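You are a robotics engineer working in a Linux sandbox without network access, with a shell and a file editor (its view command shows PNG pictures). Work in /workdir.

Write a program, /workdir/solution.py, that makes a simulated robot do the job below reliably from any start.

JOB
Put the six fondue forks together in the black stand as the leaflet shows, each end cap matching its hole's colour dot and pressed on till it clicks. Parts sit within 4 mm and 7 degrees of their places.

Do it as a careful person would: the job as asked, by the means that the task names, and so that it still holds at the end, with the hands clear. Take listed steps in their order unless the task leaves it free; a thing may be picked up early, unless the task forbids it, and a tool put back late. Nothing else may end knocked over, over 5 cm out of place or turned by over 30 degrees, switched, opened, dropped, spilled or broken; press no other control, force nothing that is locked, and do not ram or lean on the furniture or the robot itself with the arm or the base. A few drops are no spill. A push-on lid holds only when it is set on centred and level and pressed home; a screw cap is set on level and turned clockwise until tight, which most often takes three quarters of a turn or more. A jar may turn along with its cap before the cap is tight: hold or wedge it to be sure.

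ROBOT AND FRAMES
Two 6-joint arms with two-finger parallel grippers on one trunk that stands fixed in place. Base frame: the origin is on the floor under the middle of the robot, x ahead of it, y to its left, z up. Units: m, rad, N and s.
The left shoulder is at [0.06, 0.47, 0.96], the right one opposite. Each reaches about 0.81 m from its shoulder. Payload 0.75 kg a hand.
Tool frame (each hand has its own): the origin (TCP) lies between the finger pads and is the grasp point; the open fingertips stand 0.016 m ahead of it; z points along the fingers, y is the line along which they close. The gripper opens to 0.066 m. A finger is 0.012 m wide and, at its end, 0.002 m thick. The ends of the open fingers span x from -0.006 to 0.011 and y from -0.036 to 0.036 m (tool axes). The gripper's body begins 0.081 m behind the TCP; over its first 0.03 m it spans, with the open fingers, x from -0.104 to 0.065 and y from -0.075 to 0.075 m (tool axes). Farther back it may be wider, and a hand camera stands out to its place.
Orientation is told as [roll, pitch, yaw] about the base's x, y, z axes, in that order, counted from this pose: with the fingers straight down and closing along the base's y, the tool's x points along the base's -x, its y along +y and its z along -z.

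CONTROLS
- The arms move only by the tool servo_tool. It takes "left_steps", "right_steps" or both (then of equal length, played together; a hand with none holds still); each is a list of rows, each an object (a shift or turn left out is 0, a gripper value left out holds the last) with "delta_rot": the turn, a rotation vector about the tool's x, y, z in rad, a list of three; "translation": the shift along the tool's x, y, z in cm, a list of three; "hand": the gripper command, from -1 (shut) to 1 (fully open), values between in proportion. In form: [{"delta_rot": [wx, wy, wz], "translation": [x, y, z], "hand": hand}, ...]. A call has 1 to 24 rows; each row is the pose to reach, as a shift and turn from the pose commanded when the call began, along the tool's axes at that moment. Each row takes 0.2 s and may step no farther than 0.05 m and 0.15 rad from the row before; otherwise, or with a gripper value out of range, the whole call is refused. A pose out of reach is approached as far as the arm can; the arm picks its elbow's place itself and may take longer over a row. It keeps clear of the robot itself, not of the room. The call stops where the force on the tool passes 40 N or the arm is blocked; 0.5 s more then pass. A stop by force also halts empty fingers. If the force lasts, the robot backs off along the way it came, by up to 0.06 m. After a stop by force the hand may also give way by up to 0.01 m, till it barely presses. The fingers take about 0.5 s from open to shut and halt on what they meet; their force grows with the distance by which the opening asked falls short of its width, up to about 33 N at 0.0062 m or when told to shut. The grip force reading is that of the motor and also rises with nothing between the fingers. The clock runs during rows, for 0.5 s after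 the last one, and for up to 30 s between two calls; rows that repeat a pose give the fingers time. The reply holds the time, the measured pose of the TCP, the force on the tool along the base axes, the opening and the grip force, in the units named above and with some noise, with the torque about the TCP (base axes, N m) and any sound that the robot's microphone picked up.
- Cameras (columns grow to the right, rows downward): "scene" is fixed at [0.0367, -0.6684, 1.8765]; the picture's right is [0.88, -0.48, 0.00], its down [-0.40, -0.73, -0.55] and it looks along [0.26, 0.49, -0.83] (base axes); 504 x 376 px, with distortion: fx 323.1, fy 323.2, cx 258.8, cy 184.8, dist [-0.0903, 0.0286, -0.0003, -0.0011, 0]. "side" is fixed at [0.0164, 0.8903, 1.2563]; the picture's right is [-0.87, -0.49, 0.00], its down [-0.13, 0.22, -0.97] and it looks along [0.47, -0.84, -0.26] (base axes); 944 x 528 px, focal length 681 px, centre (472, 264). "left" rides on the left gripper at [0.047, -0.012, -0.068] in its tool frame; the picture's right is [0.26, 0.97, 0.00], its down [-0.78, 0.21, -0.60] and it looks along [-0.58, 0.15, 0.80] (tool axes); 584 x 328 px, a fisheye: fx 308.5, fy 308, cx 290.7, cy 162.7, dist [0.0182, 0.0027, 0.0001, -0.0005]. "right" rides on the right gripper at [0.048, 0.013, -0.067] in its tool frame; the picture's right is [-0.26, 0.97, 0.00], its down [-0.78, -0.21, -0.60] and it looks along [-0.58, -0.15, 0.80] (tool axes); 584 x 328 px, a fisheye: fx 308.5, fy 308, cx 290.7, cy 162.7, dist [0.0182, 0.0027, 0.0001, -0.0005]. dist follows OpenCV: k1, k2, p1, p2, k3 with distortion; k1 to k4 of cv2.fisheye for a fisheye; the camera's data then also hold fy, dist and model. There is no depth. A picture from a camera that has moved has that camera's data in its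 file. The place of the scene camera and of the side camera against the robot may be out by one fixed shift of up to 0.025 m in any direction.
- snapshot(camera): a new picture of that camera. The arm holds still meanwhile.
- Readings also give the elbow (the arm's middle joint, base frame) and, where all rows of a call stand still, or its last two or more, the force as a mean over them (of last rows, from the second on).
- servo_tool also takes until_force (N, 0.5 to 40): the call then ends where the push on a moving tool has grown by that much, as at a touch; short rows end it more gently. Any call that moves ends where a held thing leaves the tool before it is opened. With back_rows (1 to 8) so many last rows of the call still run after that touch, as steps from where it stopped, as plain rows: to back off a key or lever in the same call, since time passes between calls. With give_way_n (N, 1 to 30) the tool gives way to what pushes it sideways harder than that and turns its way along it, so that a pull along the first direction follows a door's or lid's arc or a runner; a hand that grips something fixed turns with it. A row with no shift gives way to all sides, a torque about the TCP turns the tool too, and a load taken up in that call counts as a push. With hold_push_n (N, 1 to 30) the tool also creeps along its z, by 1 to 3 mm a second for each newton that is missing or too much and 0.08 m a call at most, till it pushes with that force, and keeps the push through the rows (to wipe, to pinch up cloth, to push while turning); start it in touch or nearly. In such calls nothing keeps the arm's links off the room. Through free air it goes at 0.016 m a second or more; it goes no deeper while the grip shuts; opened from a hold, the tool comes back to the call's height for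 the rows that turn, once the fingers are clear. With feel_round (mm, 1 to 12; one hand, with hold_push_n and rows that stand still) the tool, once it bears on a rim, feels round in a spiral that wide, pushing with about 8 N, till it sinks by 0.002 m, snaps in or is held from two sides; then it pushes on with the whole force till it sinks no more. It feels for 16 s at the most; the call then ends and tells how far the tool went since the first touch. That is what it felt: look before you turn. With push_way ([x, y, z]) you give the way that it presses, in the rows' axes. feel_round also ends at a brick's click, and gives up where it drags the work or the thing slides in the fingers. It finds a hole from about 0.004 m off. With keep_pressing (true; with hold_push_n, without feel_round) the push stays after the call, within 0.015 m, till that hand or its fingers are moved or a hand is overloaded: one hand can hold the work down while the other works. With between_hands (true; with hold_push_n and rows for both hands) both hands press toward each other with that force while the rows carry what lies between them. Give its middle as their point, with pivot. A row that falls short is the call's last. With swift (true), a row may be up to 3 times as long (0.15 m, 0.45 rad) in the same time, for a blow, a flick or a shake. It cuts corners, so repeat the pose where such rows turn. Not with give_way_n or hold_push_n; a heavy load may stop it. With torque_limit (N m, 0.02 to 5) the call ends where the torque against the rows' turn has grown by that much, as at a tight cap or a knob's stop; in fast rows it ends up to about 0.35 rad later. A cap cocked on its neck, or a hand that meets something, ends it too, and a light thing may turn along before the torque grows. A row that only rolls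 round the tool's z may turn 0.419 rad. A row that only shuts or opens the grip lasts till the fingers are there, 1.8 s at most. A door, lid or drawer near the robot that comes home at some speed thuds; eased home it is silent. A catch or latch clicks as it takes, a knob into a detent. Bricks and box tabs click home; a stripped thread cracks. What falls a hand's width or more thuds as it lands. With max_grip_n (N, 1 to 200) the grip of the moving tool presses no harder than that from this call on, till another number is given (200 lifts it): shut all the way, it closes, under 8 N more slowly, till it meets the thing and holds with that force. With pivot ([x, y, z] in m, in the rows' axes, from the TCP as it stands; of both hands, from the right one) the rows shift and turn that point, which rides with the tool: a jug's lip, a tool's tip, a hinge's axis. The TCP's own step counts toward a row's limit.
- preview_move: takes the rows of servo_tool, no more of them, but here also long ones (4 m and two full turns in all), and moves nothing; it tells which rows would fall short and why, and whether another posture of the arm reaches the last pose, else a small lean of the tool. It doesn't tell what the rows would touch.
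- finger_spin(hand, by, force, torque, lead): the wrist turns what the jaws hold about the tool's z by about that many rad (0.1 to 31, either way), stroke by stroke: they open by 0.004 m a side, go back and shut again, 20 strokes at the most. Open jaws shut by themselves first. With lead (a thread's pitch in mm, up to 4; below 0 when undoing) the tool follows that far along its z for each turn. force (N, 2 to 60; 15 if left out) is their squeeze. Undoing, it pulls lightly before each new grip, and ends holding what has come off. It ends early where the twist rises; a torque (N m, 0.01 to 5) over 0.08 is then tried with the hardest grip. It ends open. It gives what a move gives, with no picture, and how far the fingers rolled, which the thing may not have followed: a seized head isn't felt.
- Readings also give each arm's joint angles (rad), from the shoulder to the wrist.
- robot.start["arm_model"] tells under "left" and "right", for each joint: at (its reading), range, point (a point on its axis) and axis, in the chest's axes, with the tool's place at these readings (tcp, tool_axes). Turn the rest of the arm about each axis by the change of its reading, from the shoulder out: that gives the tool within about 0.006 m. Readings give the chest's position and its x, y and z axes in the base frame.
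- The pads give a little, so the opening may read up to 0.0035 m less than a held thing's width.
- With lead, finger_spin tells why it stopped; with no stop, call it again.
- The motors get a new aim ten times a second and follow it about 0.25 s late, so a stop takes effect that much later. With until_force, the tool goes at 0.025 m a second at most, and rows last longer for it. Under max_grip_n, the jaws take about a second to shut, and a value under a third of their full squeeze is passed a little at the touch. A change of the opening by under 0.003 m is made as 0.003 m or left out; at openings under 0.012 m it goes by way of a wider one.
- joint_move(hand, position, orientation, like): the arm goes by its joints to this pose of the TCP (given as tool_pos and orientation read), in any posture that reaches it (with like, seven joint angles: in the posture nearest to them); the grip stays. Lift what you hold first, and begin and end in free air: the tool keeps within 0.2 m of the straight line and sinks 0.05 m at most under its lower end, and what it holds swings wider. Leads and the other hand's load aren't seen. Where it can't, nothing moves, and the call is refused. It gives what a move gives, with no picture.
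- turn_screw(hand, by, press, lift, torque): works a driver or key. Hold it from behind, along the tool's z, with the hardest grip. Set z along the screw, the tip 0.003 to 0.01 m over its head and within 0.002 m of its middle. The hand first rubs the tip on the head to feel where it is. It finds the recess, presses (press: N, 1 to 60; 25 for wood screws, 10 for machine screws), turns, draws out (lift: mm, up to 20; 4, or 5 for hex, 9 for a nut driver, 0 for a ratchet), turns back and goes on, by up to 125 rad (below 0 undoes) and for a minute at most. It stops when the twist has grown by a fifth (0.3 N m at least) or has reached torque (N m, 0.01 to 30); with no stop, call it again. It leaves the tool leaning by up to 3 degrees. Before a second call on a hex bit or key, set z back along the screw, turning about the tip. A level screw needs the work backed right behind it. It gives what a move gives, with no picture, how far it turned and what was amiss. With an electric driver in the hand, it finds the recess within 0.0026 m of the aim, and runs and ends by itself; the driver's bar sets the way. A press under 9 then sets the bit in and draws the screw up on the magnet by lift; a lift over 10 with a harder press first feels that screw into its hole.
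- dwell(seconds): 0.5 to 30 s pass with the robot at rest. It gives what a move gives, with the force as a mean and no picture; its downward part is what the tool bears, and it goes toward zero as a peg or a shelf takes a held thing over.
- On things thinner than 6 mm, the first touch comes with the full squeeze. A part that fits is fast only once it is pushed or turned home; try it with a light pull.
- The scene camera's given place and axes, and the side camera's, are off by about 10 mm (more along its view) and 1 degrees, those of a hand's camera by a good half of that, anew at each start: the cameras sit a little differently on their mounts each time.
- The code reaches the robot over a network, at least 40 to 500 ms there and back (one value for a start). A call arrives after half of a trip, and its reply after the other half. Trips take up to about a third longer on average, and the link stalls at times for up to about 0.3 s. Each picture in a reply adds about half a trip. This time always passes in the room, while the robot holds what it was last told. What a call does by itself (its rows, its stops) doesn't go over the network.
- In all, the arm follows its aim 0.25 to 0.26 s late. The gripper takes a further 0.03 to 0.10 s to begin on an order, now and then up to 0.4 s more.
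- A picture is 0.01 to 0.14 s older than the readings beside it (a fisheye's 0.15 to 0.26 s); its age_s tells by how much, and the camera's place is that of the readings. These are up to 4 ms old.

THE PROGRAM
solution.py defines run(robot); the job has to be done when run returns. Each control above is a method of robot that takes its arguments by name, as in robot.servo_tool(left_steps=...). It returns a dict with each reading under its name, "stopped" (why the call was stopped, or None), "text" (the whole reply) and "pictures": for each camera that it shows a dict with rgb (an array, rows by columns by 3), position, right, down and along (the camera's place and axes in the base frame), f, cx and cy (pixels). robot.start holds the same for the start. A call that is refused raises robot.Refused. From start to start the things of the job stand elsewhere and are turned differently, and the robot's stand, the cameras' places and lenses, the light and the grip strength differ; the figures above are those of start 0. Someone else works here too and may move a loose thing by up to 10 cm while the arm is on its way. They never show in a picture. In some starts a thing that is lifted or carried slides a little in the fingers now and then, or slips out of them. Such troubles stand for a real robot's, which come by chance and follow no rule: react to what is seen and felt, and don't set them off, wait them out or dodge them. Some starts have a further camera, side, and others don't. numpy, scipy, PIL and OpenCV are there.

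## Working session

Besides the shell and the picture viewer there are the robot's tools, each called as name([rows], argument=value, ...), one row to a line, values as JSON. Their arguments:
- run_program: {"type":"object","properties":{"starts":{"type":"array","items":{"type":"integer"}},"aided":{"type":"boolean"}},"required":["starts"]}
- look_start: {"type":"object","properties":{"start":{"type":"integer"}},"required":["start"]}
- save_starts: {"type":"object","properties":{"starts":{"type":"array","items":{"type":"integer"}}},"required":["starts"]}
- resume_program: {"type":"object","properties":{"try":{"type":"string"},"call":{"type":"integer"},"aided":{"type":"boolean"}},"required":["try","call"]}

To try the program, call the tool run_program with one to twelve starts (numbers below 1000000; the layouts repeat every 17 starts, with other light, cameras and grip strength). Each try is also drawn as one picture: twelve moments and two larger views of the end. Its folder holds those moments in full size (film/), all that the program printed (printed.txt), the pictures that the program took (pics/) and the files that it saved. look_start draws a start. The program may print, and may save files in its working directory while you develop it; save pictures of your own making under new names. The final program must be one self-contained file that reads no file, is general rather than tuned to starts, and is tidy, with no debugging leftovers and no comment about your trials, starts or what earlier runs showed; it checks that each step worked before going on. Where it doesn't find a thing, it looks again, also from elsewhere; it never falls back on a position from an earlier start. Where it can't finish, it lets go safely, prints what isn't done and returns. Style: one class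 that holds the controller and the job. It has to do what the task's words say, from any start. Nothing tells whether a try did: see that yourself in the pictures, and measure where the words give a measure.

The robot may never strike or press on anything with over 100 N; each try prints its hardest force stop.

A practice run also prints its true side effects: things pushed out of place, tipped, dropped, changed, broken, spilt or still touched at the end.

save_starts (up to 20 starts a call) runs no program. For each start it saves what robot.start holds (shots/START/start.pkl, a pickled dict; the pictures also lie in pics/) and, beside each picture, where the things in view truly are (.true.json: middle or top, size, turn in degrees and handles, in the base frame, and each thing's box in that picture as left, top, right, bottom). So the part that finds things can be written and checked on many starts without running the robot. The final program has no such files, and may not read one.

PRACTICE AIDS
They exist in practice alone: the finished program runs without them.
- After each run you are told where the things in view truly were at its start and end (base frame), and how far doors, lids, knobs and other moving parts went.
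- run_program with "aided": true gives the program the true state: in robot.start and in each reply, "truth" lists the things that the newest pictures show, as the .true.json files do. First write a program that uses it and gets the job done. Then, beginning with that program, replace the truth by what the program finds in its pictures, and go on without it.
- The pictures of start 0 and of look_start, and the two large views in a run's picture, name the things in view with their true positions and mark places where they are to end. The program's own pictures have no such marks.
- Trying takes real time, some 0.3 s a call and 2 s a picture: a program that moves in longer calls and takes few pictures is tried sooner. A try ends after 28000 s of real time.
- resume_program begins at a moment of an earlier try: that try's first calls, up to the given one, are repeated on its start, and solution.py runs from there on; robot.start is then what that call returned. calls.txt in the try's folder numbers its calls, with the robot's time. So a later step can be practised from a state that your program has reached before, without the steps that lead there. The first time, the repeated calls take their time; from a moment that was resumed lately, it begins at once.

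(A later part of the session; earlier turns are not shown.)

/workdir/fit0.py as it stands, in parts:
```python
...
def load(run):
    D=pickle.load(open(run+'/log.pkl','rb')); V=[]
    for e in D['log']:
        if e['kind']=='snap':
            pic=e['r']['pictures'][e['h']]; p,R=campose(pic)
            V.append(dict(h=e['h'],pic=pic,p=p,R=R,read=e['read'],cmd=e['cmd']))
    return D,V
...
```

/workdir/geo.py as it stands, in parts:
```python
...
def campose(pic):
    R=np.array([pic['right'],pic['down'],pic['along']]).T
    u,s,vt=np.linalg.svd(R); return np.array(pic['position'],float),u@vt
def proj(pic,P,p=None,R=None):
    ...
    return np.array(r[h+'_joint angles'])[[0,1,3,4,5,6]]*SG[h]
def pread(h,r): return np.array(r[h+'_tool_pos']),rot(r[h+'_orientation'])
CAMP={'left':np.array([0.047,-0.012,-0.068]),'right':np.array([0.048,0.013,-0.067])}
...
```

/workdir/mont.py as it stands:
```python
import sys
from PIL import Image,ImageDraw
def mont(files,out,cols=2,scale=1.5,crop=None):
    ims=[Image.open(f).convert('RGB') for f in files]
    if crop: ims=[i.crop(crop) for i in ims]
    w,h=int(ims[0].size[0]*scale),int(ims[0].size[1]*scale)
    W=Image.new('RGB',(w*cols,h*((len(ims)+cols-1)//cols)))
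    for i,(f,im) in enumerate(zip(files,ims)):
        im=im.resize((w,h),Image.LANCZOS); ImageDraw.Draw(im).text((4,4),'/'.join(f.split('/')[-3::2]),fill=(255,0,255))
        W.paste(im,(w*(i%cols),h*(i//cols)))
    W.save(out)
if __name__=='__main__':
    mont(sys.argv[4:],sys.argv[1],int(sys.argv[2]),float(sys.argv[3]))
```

View /workdir/v/a.png

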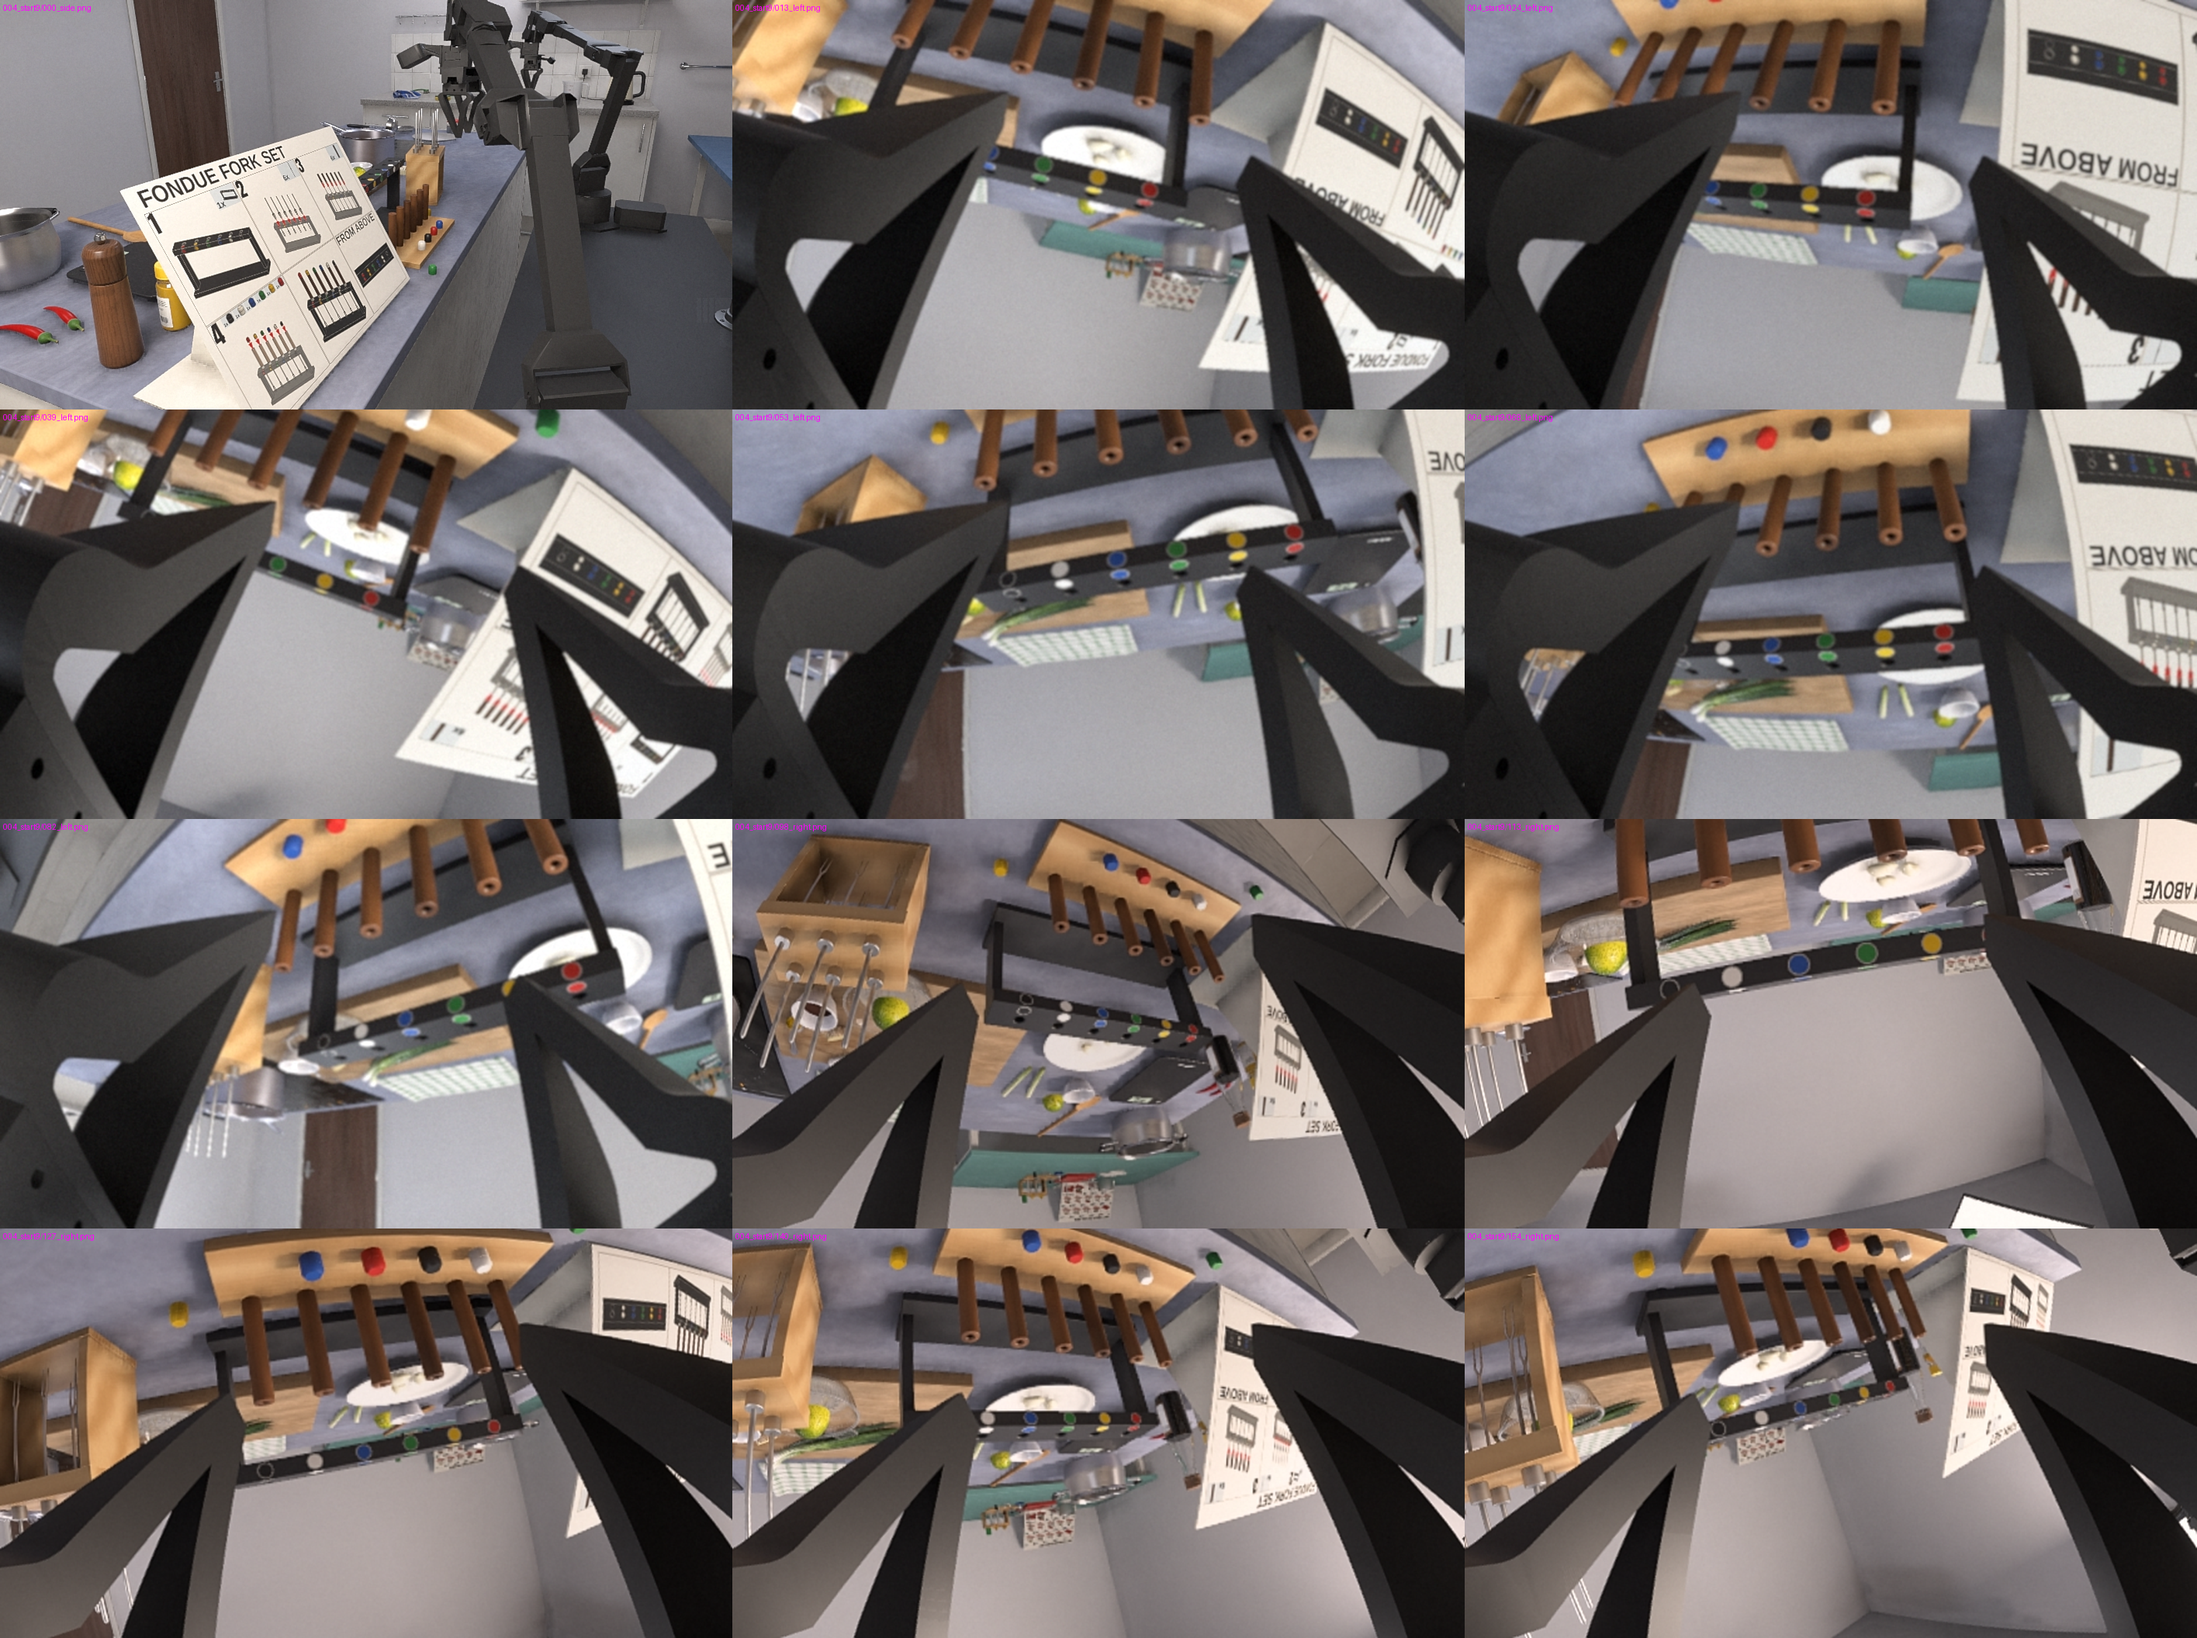

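```bash
cd /workdir; ls runs/005_start1/pics | grep png | tr '\n' ' '; python3 - <<'E'
import pickle
D=pickle.load(open('runs/005_start1/log.pkl','rb'))
for i,e in enumerate(D['log']):
    if e['kind']=='snap': print(i,e['h'],e['read'][e['h']+'_gripper_width'],end='; ')
E
python3 mont.py v/a.png 2 1.6 $(ls runs/005_start1/pics/*right.png | sed -n '2,5p')
```

```text
000_left.png 000_right.png 000_scene.png 000_side.png 168_left.png 169_right.png 173_left.png 174_right.png 178_left.png 179_right.png 133 left 0.0661; 134 right 0.0661; 138 left 0.0431; 139 right 0.0431; 143 left 0.0199; 144 right 0.0199; 
```

View /workdir/v/a.png

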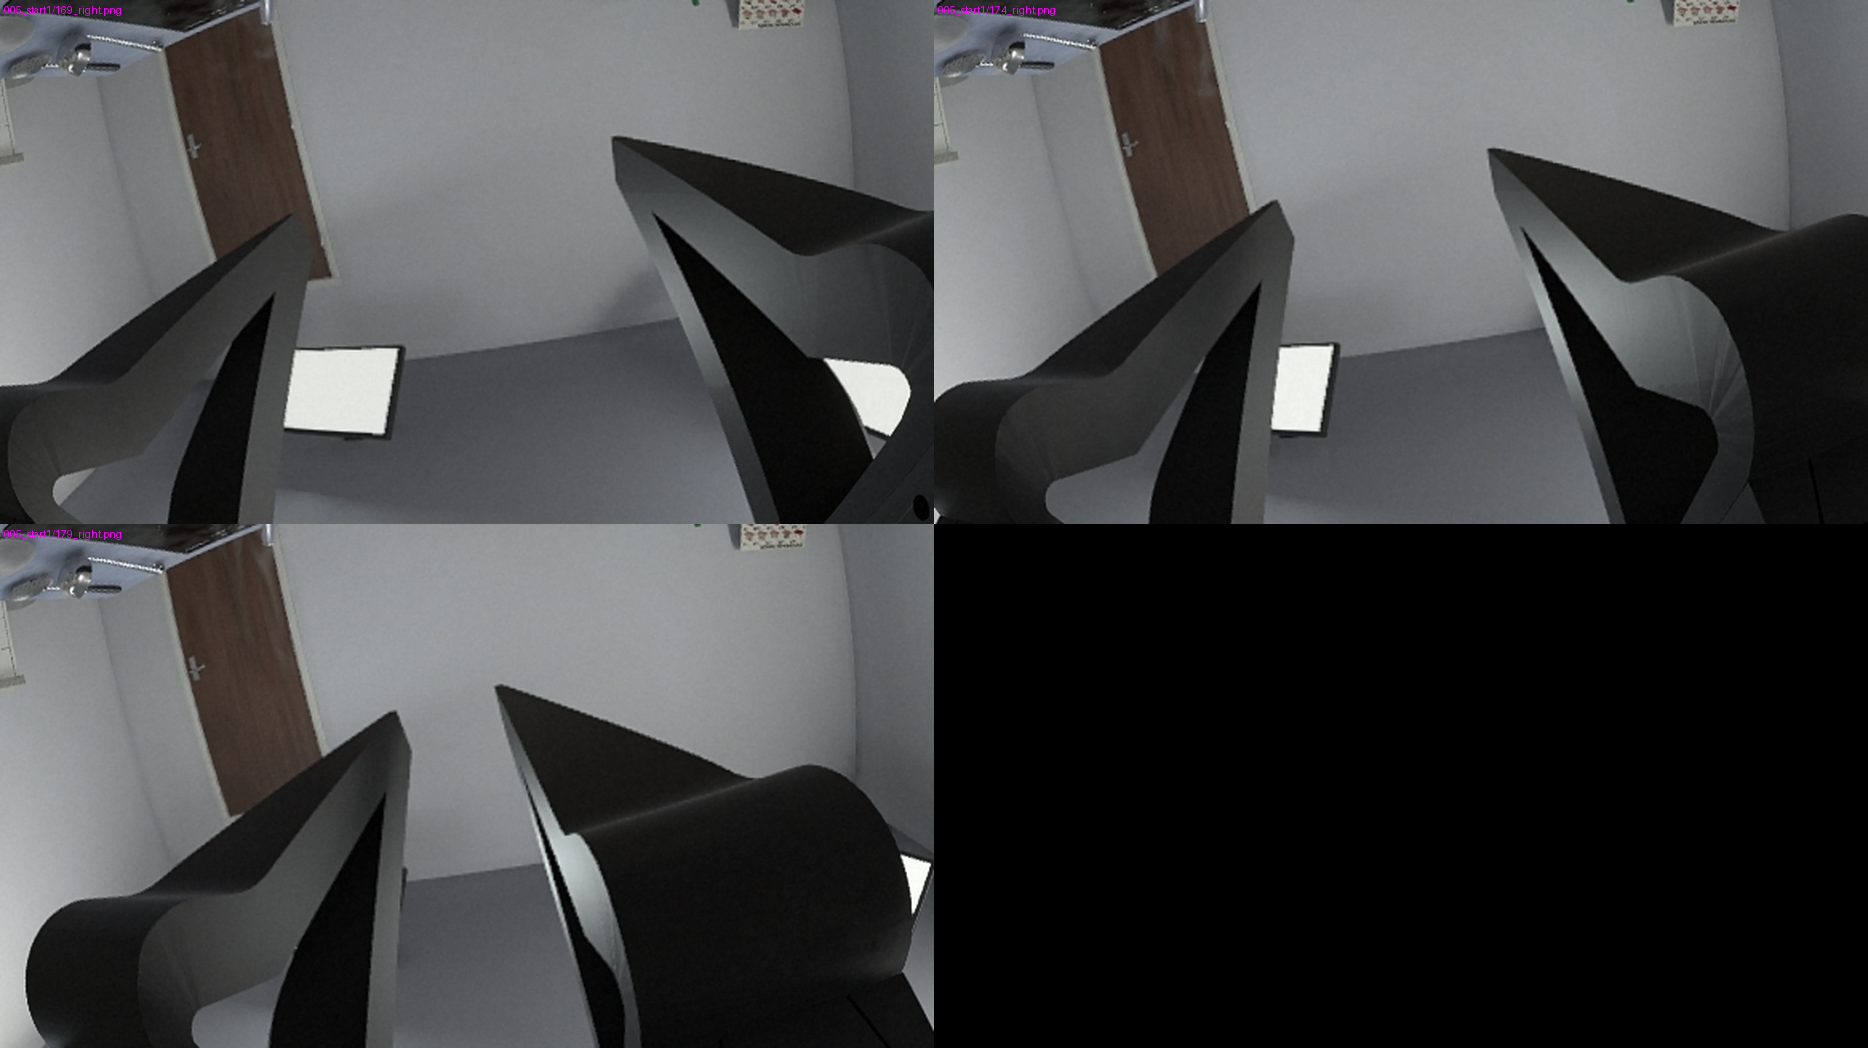

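```bash
cd /workdir; mkdir -p src; cat > src/a_geometry.py <<'E'
"""Puts six fondue forks together in their stand: stems, then handles, then end caps.

Things are found by fitting their outlines to the edges in the hand cameras' pictures.
The arms are calibrated on the stand. While one hand holds a part over its place, the
other hand's camera measures what is left of the offset.
"""
from itertools import product
from types import SimpleNamespace as Record

import cv2
import numpy as np
from numpy.linalg import inv, norm
from scipy.optimize import least_squares, linear_sum_assignment
from scipy.spatial import ConvexHull
from scipy.spatial.transform import Rotation

MM = 0.001
DEG = np.pi / 180
X, Y, Z = np.eye(3)
ZERO = np.zeros(3)


# ---------------------------------------------------------------- poses

def frame(at=ZERO, turn=ZERO):
    """Poses (4 x 4) from positions and rotation vectors."""
    at, turn = np.broadcast_arrays(np.asarray(at, float), np.asarray(turn, float))
    pose = np.tile(np.eye(4), at.shape[:-1] + (1, 1))
    matrices = Rotation.from_rotvec(turn.reshape(-1, 3).copy()).as_matrix()
    pose[..., :3, :3] = matrices.reshape(at.shape + (3,))
    pose[..., :3, 3] = at
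    return pose


def turned(axis, angle):
    return frame(turn=np.multiply.outer(angle, axis))


def twist(pose):
    """Position and rotation vector of one pose."""
    return np.r_[pose[:3, 3], Rotation.from_matrix(pose[:3, :3]).as_rotvec()]


def place(pose):
    return pose[..., :3, 3]


def carry(pose, points):
    """Points given in a pose's axes, told in the axes in which the pose is given."""
    if np.ndim(points) == 1:
        return pose[..., :3, :3] @ points + place(pose)
    return points @ np.swapaxes(pose[..., :3, :3], -1, -2) + place(pose)[..., None, :]


def unit(vectors):
    return vectors / (norm(vectors, axis=-1, keepdims=True) + 1e-12)


def swing(start, end):
    """The shortest rotation vector from one direction to another."""
    axis = np.cross(start, end)
    return unit(axis + 1e-9 * X) * np.arctan2(norm(axis), start @ end)


def about(point, turn=ZERO, shift=ZERO):
    """The motion that turns about a point and then shifts."""
    return frame(point + shift, turn) @ frame(-point)


# ---------------------------------------------------------------- arms

HANDS = ("left", "right")
OTHER = {"left": "right", "right": "left"}
SHOULDER = {"left": (0.06, 0.47, 0.96), "right": (0.06, -0.47, 0.96)}
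READING_SIGN = {"left": np.array([-1, 1, 1, -1, 1, -1]), "right": np.ones(6)}
READING_SLOT = [0, 1, 3, 4, 5, 6]
UPPER_ARM, ELBOW_CRANK, FOREARM, HAND = 0.30585, 0.1958, 0.3, 0.1997
CHAIN = ((Z, ZERO), (Y, ZERO),
         (Y, UPPER_ARM * (np.sin(ELBOW_CRANK) * X + np.cos(ELBOW_CRANK) * Z)),
         (Z, FOREARM * Z), (Y, ZERO), (Z, HAND * Z))
JOINT_LOW = np.array([-2.9, -1.7, ELBOW_CRANK + 0.36, -2.9, 0.16, -2.9])
JOINT_HIGH = np.array([2.9, 1.17, 2.9, 2.9, 2.1, 2.9])
JOINT_FRICTION = np.array([5.5, 10, 9, 3, 2.5, 6]) * 1e-3
JOINT_SAG = np.array([0, 30, 33, 90, 45, 0]) * 1e-3
SHOULDER_SAG = 20e-3
JOINT_STIFFNESS = np.array([85, 235, 260, 62, 92, 20])
FINGERS_DOWN = turned(Y, np.pi)
FULL_OPENING = 0.066


def links(hand, joints):
    """The pose after each joint; the last one is the tool's."""
    pose, poses = frame(SHOULDER[hand]), []
    for index, (axis, ahead) in enumerate(CHAIN):
        pose = pose @ frame(ahead, joints[..., index, None] * axis)
        poses.append(pose)
    return poses


def tool_pose(hand, joints):
    return links(hand, joints)[-1]


def joints_for(hand, pose):
    """Joint angles for tool poses; out of reach, the elbow comes out straight."""
    x, y, z = np.moveaxis(carry(pose, -HAND * Z) - SHOULDER[hand], -1, 0)
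    cosine = (x * x + y * y + z * z - UPPER_ARM ** 2 - FOREARM ** 2) / (2 * UPPER_ARM * FOREARM)
    bend = np.arccos(np.clip(cosine, -1, 1))
    pitch = np.arctan2(np.hypot(x, y), z) - np.arctan2(FOREARM * np.sin(bend),
                                                       UPPER_ARM + FOREARM * np.cos(bend))
    yaw = np.arctan2(y, x)
    wrist = turned(Y, -pitch - bend) @ turned(Z, -yaw) @ pose
    return np.stack([yaw, pitch - ELBOW_CRANK, bend + ELBOW_CRANK,
                     np.arctan2(wrist[..., 1, 2], wrist[..., 0, 2]),
                     np.arccos(np.clip(wrist[..., 2, 2], -1, 1)),
                     np.arctan2(wrist[..., 2, 1], -wrist[..., 2, 0])], -1)


def levers(hand, joints, point):
    """How a point that rides with the tool moves with each joint (6 x 3)."""
    return np.array([np.cross(pose[:3, :3] @ axis, point - place(pose))
                     for pose, (axis, _) in zip(links(hand, joints), CHAIN)])


def sag(hand, joints):
    """How far each joint must be aimed past its place to bear the arm's weight."""
    poses = links(hand, joints)
    lift = JOINT_SAG * levers(hand, joints, carry(poses[-1], -HAND / 2 * Z))[:, 2]
    lift[1] += SHOULDER_SAG * levers(hand, joints, place(poses[2]))[1, 2]
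    return lift

E
cat > src/b_shapes.py <<'E'

# ---------------------------------------------------------------- shapes (sizes in mm)
# An outline row holds a point, the line's direction there, the normals of the two faces
# that meet in it and, for the flank of a rod round the z axis, the signed radius.

def line(start, end, face_a=ZERO, face_b=ZERO, radius=0, step=6):
    start, end = np.array(start, float), np.array(end, float)
    count = max(2, round(norm(end - start) / step))
    points = start + np.outer((np.arange(count) + 0.5) / count, end - start)
    rest = np.r_[unit(end - start), face_a, face_b, radius * MM]
    return Record(outline=np.c_[points * MM, np.tile(rest, (count, 1))])


def ring(centre, radius, axis=Z, rim=False, count=12):
    angle = np.arange(count) * 2 * np.pi / count
    radial = np.outer(np.cos(angle), X) + np.outer(np.sin(angle), np.cross(axis, X))
    face = np.tile(axis, (count, 1))
    return Record(outline=np.c_[(np.array(centre) + radius * radial) * MM, np.cross(axis, radial),
                                face, radial if rim else face, np.zeros(count)])


def hull(points):
    """A convex body that hides what is behind it."""
    points = np.array(points, float) * MM
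    return Record(hulls=[np.unique(ConvexHull(points).equations.round(6), axis=0)])


def prism(centre, size, rounding=0):
    """A box, with its upright edges rounded, that the arms keep clear of."""
    return Record(prisms=[np.r_[centre, np.array(size) / 2, rounding] * MM])


def shape(*pieces):
    outlines = [piece.outline for piece in pieces if hasattr(piece, "outline")]
    return Record(outline=np.vstack([np.zeros((0, 13))] + outlines),
                  hulls=sum((getattr(piece, "hulls", []) for piece in pieces), []),
                  prisms=sum((getattr(piece, "prisms", []) for piece in pieces), []))


def corners(centre, size):
    return np.array(list(product((-0.5, 0.5), repeat=3))) * size + centre


def box(centre, size, step=8):
    half, edges = np.array(size) / 2, []
    for (along, a, b), i, j in product(((X, Y, Z), (Y, Z, X), (Z, X, Y)), (-1, 1), (-1, 1)):
        middle = centre + half * (i * a + j * b)
        edges.append(line(middle - half * along, middle + half * along, i * a, j * b, step=step))
    return shape(*edges, hull(corners(centre, size)), prism(centre, size))


def rod(low, high, radius, step=4):
    octagon = ring(ZERO, radius, count=8).outline[:, :3] / MM
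    return shape(*(line(low * Z, high * Z, radius=side * radius, step=step) for side in (-1, 1)),
                 hull(np.r_[octagon + low * Z, octagon + high * Z]),
                 prism((low + high) / 2 * Z, (2 * radius, 2 * radius, high - low), radius))


COUNTER_TOP = 0.9
ROW = (np.arange(6) - 2.5) * 42
STAND_HOLES = np.array([(x, 0, 140) for x in ROW])
STAND_DOTS = STAND_HOLES - 14.7 * Y
STAND_FRONT_DOTS = STAND_HOLES - 22.8 * Y - 8.2 * Z
RACK_HOLES = np.array([(x, y, 130.3) for x in (-40, 0, 40) for y in (-21, 21)])
BOARD_SPOTS = np.array([(x, 22.5, 12) for x in ROW])

STAND = shape(box((0, 0, 7), (279.6, 68.2, 14)), box((0, 0, 132.3), (276, 45.5, 15.4)),
              *(box((x, 0, 69.3), (10.8, 28, 110.6)) for x in (-131.7, 131.7)),
              *(ring(hole, 5.2, count=8) for hole in STAND_HOLES),
              *(ring(dot, 7) for dot in STAND_DOTS),
              *(ring(dot, 7, -Y) for dot in STAND_FRONT_DOTS))
RACK = shape(box((0, 0, 3.5), (131.6, 83.5, 7)), box((0, 0, 122.2), (131.6, 83.5, 16.2)),
             *(box((x, 0, 60.5), (10.5, 83.5, 107)) for x in (-60.55, 60.55)))
BOARD = box((0, 0, 6), (259.6, 84.2, 12))
STEM = shape(rod(11.3, 103, 2.1), rod(0, 11.3, 7.45, 3), rod(-18, 0, 3.5), rod(-95, -18, 1.5),
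             ring(11.3 * Z, 7.45, Z, True), ring(ZERO, 7.45, -Z, True),
             line(103 * Z - X, 103 * Z + X), prism(-106 * Z, (7, 7, 22), 3.5))
HANDLE = shape(rod(0, 82, 7.4), ring(82 * Z, 7.4, Z, True, 16), ring(ZERO, 7.4, -Z, True, 16))
CAP = shape(rod(0, 13, 7.5, 2.5), ring(16 * Z, 6, Z, True, 16), ring(ZERO, 7.5, -Z, True, 16),
            prism(14.5 * Z, (14, 14, 3), 7))

E
cat > src/c_vision.py <<'E'

# ---------------------------------------------------------------- pictures

def read_view(name, picture):
    """A fisheye picture with its lens and its edges."""
    tone = cv2.GaussianBlur(np.sqrt(picture["rgb"].astype(np.float32) + 4) * 16, (0, 0), 0.6)
    return Record(name=name, rgb=picture["rgb"], fields={},
                  focal=np.array([picture["f"], picture["fy"]]), bend=np.r_[1, picture["dist"]],
                  centre=np.array([picture["cx"], picture["cy"]]),
                  size=np.array(tone.shape[1::-1]), free=np.ones(tone.shape[:2], np.uint8),
                  slopes=[cv2.Sobel(tone, cv2.CV_32F, *way) / 8 for way in ((1, 0), (0, 1))])


def project(view, points):
    local = (points - place(view.pose)) @ view.pose[:3, :3]
    aside = np.hypot(local[..., 0], local[..., 1]) + 1e-12
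    angle = np.arctan2(aside, local[..., 2])
    radius = angle * np.polyval(view.bend[::-1], np.minimum(angle, 1.5) ** 2)
    return view.centre + view.focal * local[..., :2] * (radius / aside)[..., None]


def sample(image, pixels):
    """Picture values at a two-dimensional array of pixel places; zero outside."""
    return cv2.remap(image, np.clip(pixels, -9, 9999).astype(np.float32), None, cv2.INTER_LINEAR)


def edge_field(view, blur):
    """Edge strength and doubled edge angle as one vector, so that clutter averages out."""
    if blur not in view.fields:
        gx, gy = view.slopes
        strength = np.sqrt((gx * gx + gy * gy).sum(2)) + 1e-3
        field = np.dstack([(gx * gx - gy * gy).sum(2), (2 * gx * gy).sum(2)])
        field *= (view.free / (strength * np.hypot(strength, 7)))[..., None]
        view.fields[blur] = cv2.GaussianBlur(field, (0, 0), blur) * max(1, blur ** 0.7)
    return view.fields[blur]


def edge_score(view, pixels, normals, blur):
    """From -1 to 1: whether an edge with the given normal runs through each pixel."""
    field = sample(edge_field(view, blur), pixels)
    x, y = normals[..., 0], normals[..., 1]
    return field[..., 0] * (x * x - y * y) + field[..., 1] * (2 * x * y)


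def hidden(blockers, eye, points):
    """Which points the blockers hide from the eye."""
    result = np.zeros(len(points), bool)
    points = points + 1.2 * MM * unit(eye - points)
    for blocker in blockers:
        back = inv(blocker.pose)
        start, end = carry(back, points), carry(back, eye)
        for planes in blocker.shape.hulls:
            depth = start @ planes[:, :3].T + planes[:, 3] + 0.1 * MM
            rate = (end - start) @ planes[:, :3].T + 1e-12
            enter = np.where(rate < 0, -depth / rate, 0).max(1)
            leave = np.where(rate > 0, -depth / rate, 1).min(1)
            result |= np.maximum(enter, 0) < np.minimum(leave, 1)
    return result


def outline_from(thing, eye):
    """The points of a thing's outline that face the eye, and their directions."""
    point, tangent, face_a, face_b, radius = np.split(thing.shape.outline, (3, 6, 9, 12), 1)
    eye = carry(inv(thing.pose), eye)
    angle = np.arctan2(eye[1], eye[0]) + np.sign(radius) * np.arccos(
        np.minimum(abs(radius) / (norm(eye[:2]) + 1e-9), 1))
    point = point + abs(radius) * (np.cos(angle) * X + np.sin(angle) * Y)
    ray = unit(eye - point)
    facing = np.maximum((ray * face_a).sum(1), (ray * face_b).sum(1)) > 0.08
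    facing |= ~face_a.any(1)
    return carry(thing.pose, point[facing]), tangent[facing] @ thing.pose[:3, :3].T


def pixel_normals(view, points, tangents):
    pixels = project(view, points)
    return pixels, unit(project(view, points + 1e-4 * tangents) - pixels)[..., ::-1] * (1, -1)


def trace(view, things, blockers, margin=-3):
    """The outline points of the things that a view should show."""
    outlines = [outline_from(thing, place(view.pose)) for thing in things]
    points, tangents = (np.vstack(column) for column in zip(*outlines))
    owners = np.repeat(np.arange(len(things)), [len(outline[0]) for outline in outlines])
    pixels, normals = pixel_normals(view, points, tangents)
    shown = ((pixels > -margin) & (pixels < view.size - 1 + margin)).all(1)
    shown[shown] = ~hidden(blockers, place(view.pose), points[shown])
    return Record(points=points[shown], pixels=pixels[shown], normals=normals[shown],
                  owners=owners[shown])


def nearest_edges(view, seen, window):
    """How far along its normal an edge lies from each traced point, and whether one does."""
    steps = np.arange(-window - 1, window + 1.01, 0.25)
    pixels = seen.pixels[:, None] + seen.normals[:, None] * steps[:, None]
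    slope = norm(sum(sample(image, pixels) * seen.normals[:, axis, None, None]
                     for axis, image in enumerate(view.slopes)), axis=2)
    peaks = slope * (slope >= np.roll(slope, 1, 1)) * (slope > np.roll(slope, -1, 1))
    peaks *= abs(steps) <= window
    best = (np.minimum(peaks, 25) * np.exp(-0.5 * (steps / (0.6 * window)) ** 2)).argmax(1)
    weight = np.exp(-0.5 * ((steps - steps[best, None]) / 0.8) ** 2) * slope ** 3
    return (weight @ steps) / (weight.sum(1) + 1e-9), peaks[np.arange(len(best)), best] > 3.5


def freedom(members, origin, shift, turn):
    """Lets views or things move as one about a pose; shift (mm) and turn (degrees) are
    the expected sizes of that motion along and about the pose's axes."""
    sigma = np.r_[np.broadcast_to(shift, 3) * MM, np.broadcast_to(turn, 3) * DEG]
    return Record(members=members, origin=origin.copy(), sigma=sigma)


def pixel_shifts(view, things, seen, freedoms):
    """How the traced pixels move with each of the freedoms' motions (n x 2 x 6 freedoms)."""
    rates = np.stack([project(view, seen.points + 1e-5 * axis) - seen.pixels
                      for axis in (X, Y, Z)], -1) / 1e-5
    columns = []
    for free in freedoms:
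        sign = np.array([thing in free.members for thing in things], float)[seen.owners]
        sign -= view in free.members
        spin = np.cross((seen.points - place(free.origin))[:, None], rates)
        axes = free.origin[:3, :3]
        columns.append(np.dstack([rates @ axes, spin @ axes]) * free.sigma * sign[:, None, None])
    return np.dstack(columns)


def displace(freedoms, amounts):
    for free, amount in zip(freedoms, amounts.reshape(-1, 6)):
        motion = free.origin @ frame(*np.split(amount * free.sigma, 2)) @ inv(free.origin)
        for member in free.members:
            member.pose = motion @ member.pose


def search(views, things, freedoms, blockers, rng, draws=1500):
    """Moves the freedoms to where the outlines meet most edges, from far off."""
    traces = [(view, trace(view, things, blockers, 30)) for view in views]
    traces = [(view, seen, pixel_shifts(view, things, seen, freedoms))
              for view, seen in traces if len(seen.points)]
    if not traces:
        return
    rates = np.vstack([np.einsum("ni,nik->nk", seen.normals, shifts) for _, seen, shifts in traces])
    stiffness = rates.T @ rates / len(rates)
    size = len(stiffness)
    pool = rng.normal(size=(draws, size)) * np.minimum(np.arange(draws), 1)[:, None]
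    widest = np.clip(np.sqrt(np.trace(stiffness)) / 4, 1.5, 6)
    for blur in [blur for blur in (6, 6, 3, 3, 3, 1.5, 1.5, 1.5) if blur <= widest] + [0.7, 0.7]:
        score = -0.004 * (pool ** 2).sum(1)
        for view, seen, shifts in traces:
            pixels = seen.pixels + (pool @ shifts.reshape(-1, size).T).reshape(len(pool), -1, 2)
            score += edge_score(view, pixels, seen.normals, blur).sum(1) / len(rates)
        best = pool[np.argsort(-score)[:20]]
        step = np.linalg.cholesky(inv(stiffness / (0.8 * blur) ** 2 + 4 * np.eye(size)))
        pool = np.vstack([best, np.repeat(best, 25, 0) + rng.normal(size=(500, size)) @ step.T])
    displace(freedoms, best[0])


def fit(views, things, freedoms, blockers, windows=(3, 2, 1.5)):
    """Moves the freedoms till the outlines lie on the nearest edges; gives the covariance."""
    total = np.zeros(6 * len(freedoms))
    information = np.eye(len(total))
    for window in windows:
        rates, misses = [np.zeros((0, len(total)))], [[]]
        for view in views:
            seen = trace(view, things, blockers)
            if len(seen.points):
                miss, found = nearest_edges(view, seen, window)
                shifts = pixel_shifts(view, things, seen, freedoms)
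                rates.append(np.einsum("ni,nik->nk", seen.normals, shifts)[found])
                misses.append(miss[found])
        rates, misses, step = np.vstack(rates), np.concatenate(misses), 0 * total
        for scale in (window, window / 2, window / 3):
            weighted = rates.T / (1 + ((misses - rates @ step) / scale) ** 2)
            information = weighted @ rates + np.eye(len(total))
            step = np.linalg.solve(information, weighted @ misses - total)
        displace(freedoms, step)
        total += step
    sigma = np.concatenate([free.sigma for free in freedoms])
    return inv(information) * np.outer(sigma, sigma)


def agreement(views, things, blockers, least=12):
    """Mean edge score along the things' outlines; low where too little of them shows."""
    traces = [(view, trace(view, things, blockers)) for view in views]
    total = sum(edge_score(view, seen.pixels[None], seen.normals, 0.7).sum()
                for view, seen in traces if len(seen.points))
    return total / max(least, sum(len(seen.points) for _, seen in traces))

E
cat > dv.py <<'E'
import os
os.environ['OMP_NUM_THREADS']='1'; os.environ['OPENBLAS_NUM_THREADS']='1'
import glob,pickle,sys,time
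open('/workdir/job.py','w').write(''.join(open(f).read() for f in sorted(glob.glob('/workdir/src/*.py'))))
from job import *
from dvtools import *
E
cat > dvtools.py <<'E'
import numpy as np, cv2
import job as J
np.set_printoptions(precision=2,suppress=True,linewidth=190)
def overlay(view,things,blockers,sc=2,centre=None,half=(100,70),text=''):
    seen=J.trace(view,things,blockers); rgb=view.rgb; o=np.zeros(2)
    if centre is not None:
        c=J.project(view,centre); o=np.clip(np.round(c-half),0,view.size-2*np.array(half)).astype(int); rgb=rgb[o[1]:o[1]+2*half[1],o[0]:o[0]+2*half[0]]
    im=cv2.resize(rgb,None,fx=sc,fy=sc,interpolation=cv2.INTER_CUBIC)
    for p in seen.pixels: cv2.circle(im,tuple(((p-o+.5)*sc-.5).round().astype(int).tolist()),1,(255,0,255),-1 if sc>2 else 0)
    cv2.putText(im,text,(4,14),cv2.FONT_HERSHEY_SIMPLEX,.5,(0,255,0),1)
    return im
def sheet(f,ims,cols=2):
    h=max(i.shape[0] for i in ims); w=max(i.shape[1] for i in ims); W=np.zeros((h*((len(ims)+cols-1)//cols),w*cols,3),np.uint8)
    for k,i in enumerate(ims): W[h*(k//cols):h*(k//cols)+i.shape[0],w*(k%cols):w*(k%cols)+i.shape[1]]=i
    cv2.imwrite(f,W[...,::-1])
def picpose(pic):
    T=np.eye(4); u,s,vt=np.linalg.svd(np.array([pic['right'],pic['down'],pic['along']]).T); T[:3,:3]=u@vt; T[:3,3]=pic['position']; return T
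def readpose(h,r):
    return J.frame(r[h+'_tool_pos'],J.Rotation.from_euler('xyz',r[h+'_orientation']).as_rotvec())@J.FINGERS_DOWN
E
cat > f1.py <<'E'
from dv import *
rng=np.random.default_rng(0)
P=dict(A=[7.4,0,16],B=[-2.5,0,16],AO=[7.4,1.8,16],N=[17,5.5,-34],NO=[15,23,-29],F=[-10,5,-30],W=[.8,2.05,-1.8],WB=[6.1,10,-42],WF=[-6,6,-36])
P={k:np.array(v,float) for k,v in P.items()}
E=[('A','B',1.5),('A','N',3),('AO','NO',3),('B','F',3),('W','WB',3),('W','WF',3)]
def mk(P): return shape(*(line(P[a],P[b],step=norm(P0[a]-P0[b])/round(norm(P0[a]-P0[b])/s)) for a,b,s in E))
P0={k:v.copy() for k,v in P.items()}
groups=[]
for run in ('1','5','12'):
    D=pickle.load(open(f'runs/005_start{run}/log.pkl','rb'))
    for h in HANDS:
        m=inv(readpose(h,D['start']))@picpose(D['start']['pictures'][h]); V=[]
        for e in D['log']:
            if e['kind']=='snap' and e['h']==h:
                v=read_view(str(len(V)),e['r']['pictures'][h]); v.pose=m.copy(); w=e['read'][h+'_gripper_width']; v.w=w
                v.f=[Record(name=f'f{s}',shape=mk(P),pose=frame(s*w/2*Y)@np.diag([1,s,1,1.])) for s in(1,-1)]; V.append(v)
        groups.append((h,m,V))
ims=[]
for h,m,V in groups:
    v=V[0]
    for k in range(2): search([v],v.f,[freedom(V,v.pose,5/(1+3*k),1/(1+k))],[],rng,4000)
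    print(h,twist(inv(m)@v.pose)*1000,agreement([v],v.f,[]))
    ims.append(overlay(v,v.f,[],1))
for v in groups[1][2]+groups[2][2]: ims.append(overlay(v,v.f,[],1))
sheet('v/a.png',ims,3)
pickle.dump((P,E,groups),open('v/fing.pkl','wb'))
E
python3 f1.py
```

```text
left [ 1.53 -0.33 -1.7   0.34 -2.59 -2.93] 0.5112090625878001
right [  3.57   0.65  -7.46 -10.8  -22.88 -13.41] 0.5349259436616967
left [-2.18  3.1   5.68  9.99 14.93  1.94] 0.5132913755475952
right [ 0.38  0.25 -8.58 14.47  5.88  1.91] 0.5795831858044588
left [-3.05  3.4   0.53  0.75 11.29  0.84] 0.5155158499413608
right [ -6.35  -0.47 -12.21   6.3   -5.99  -8.1 ] 0.5899367283472738
```

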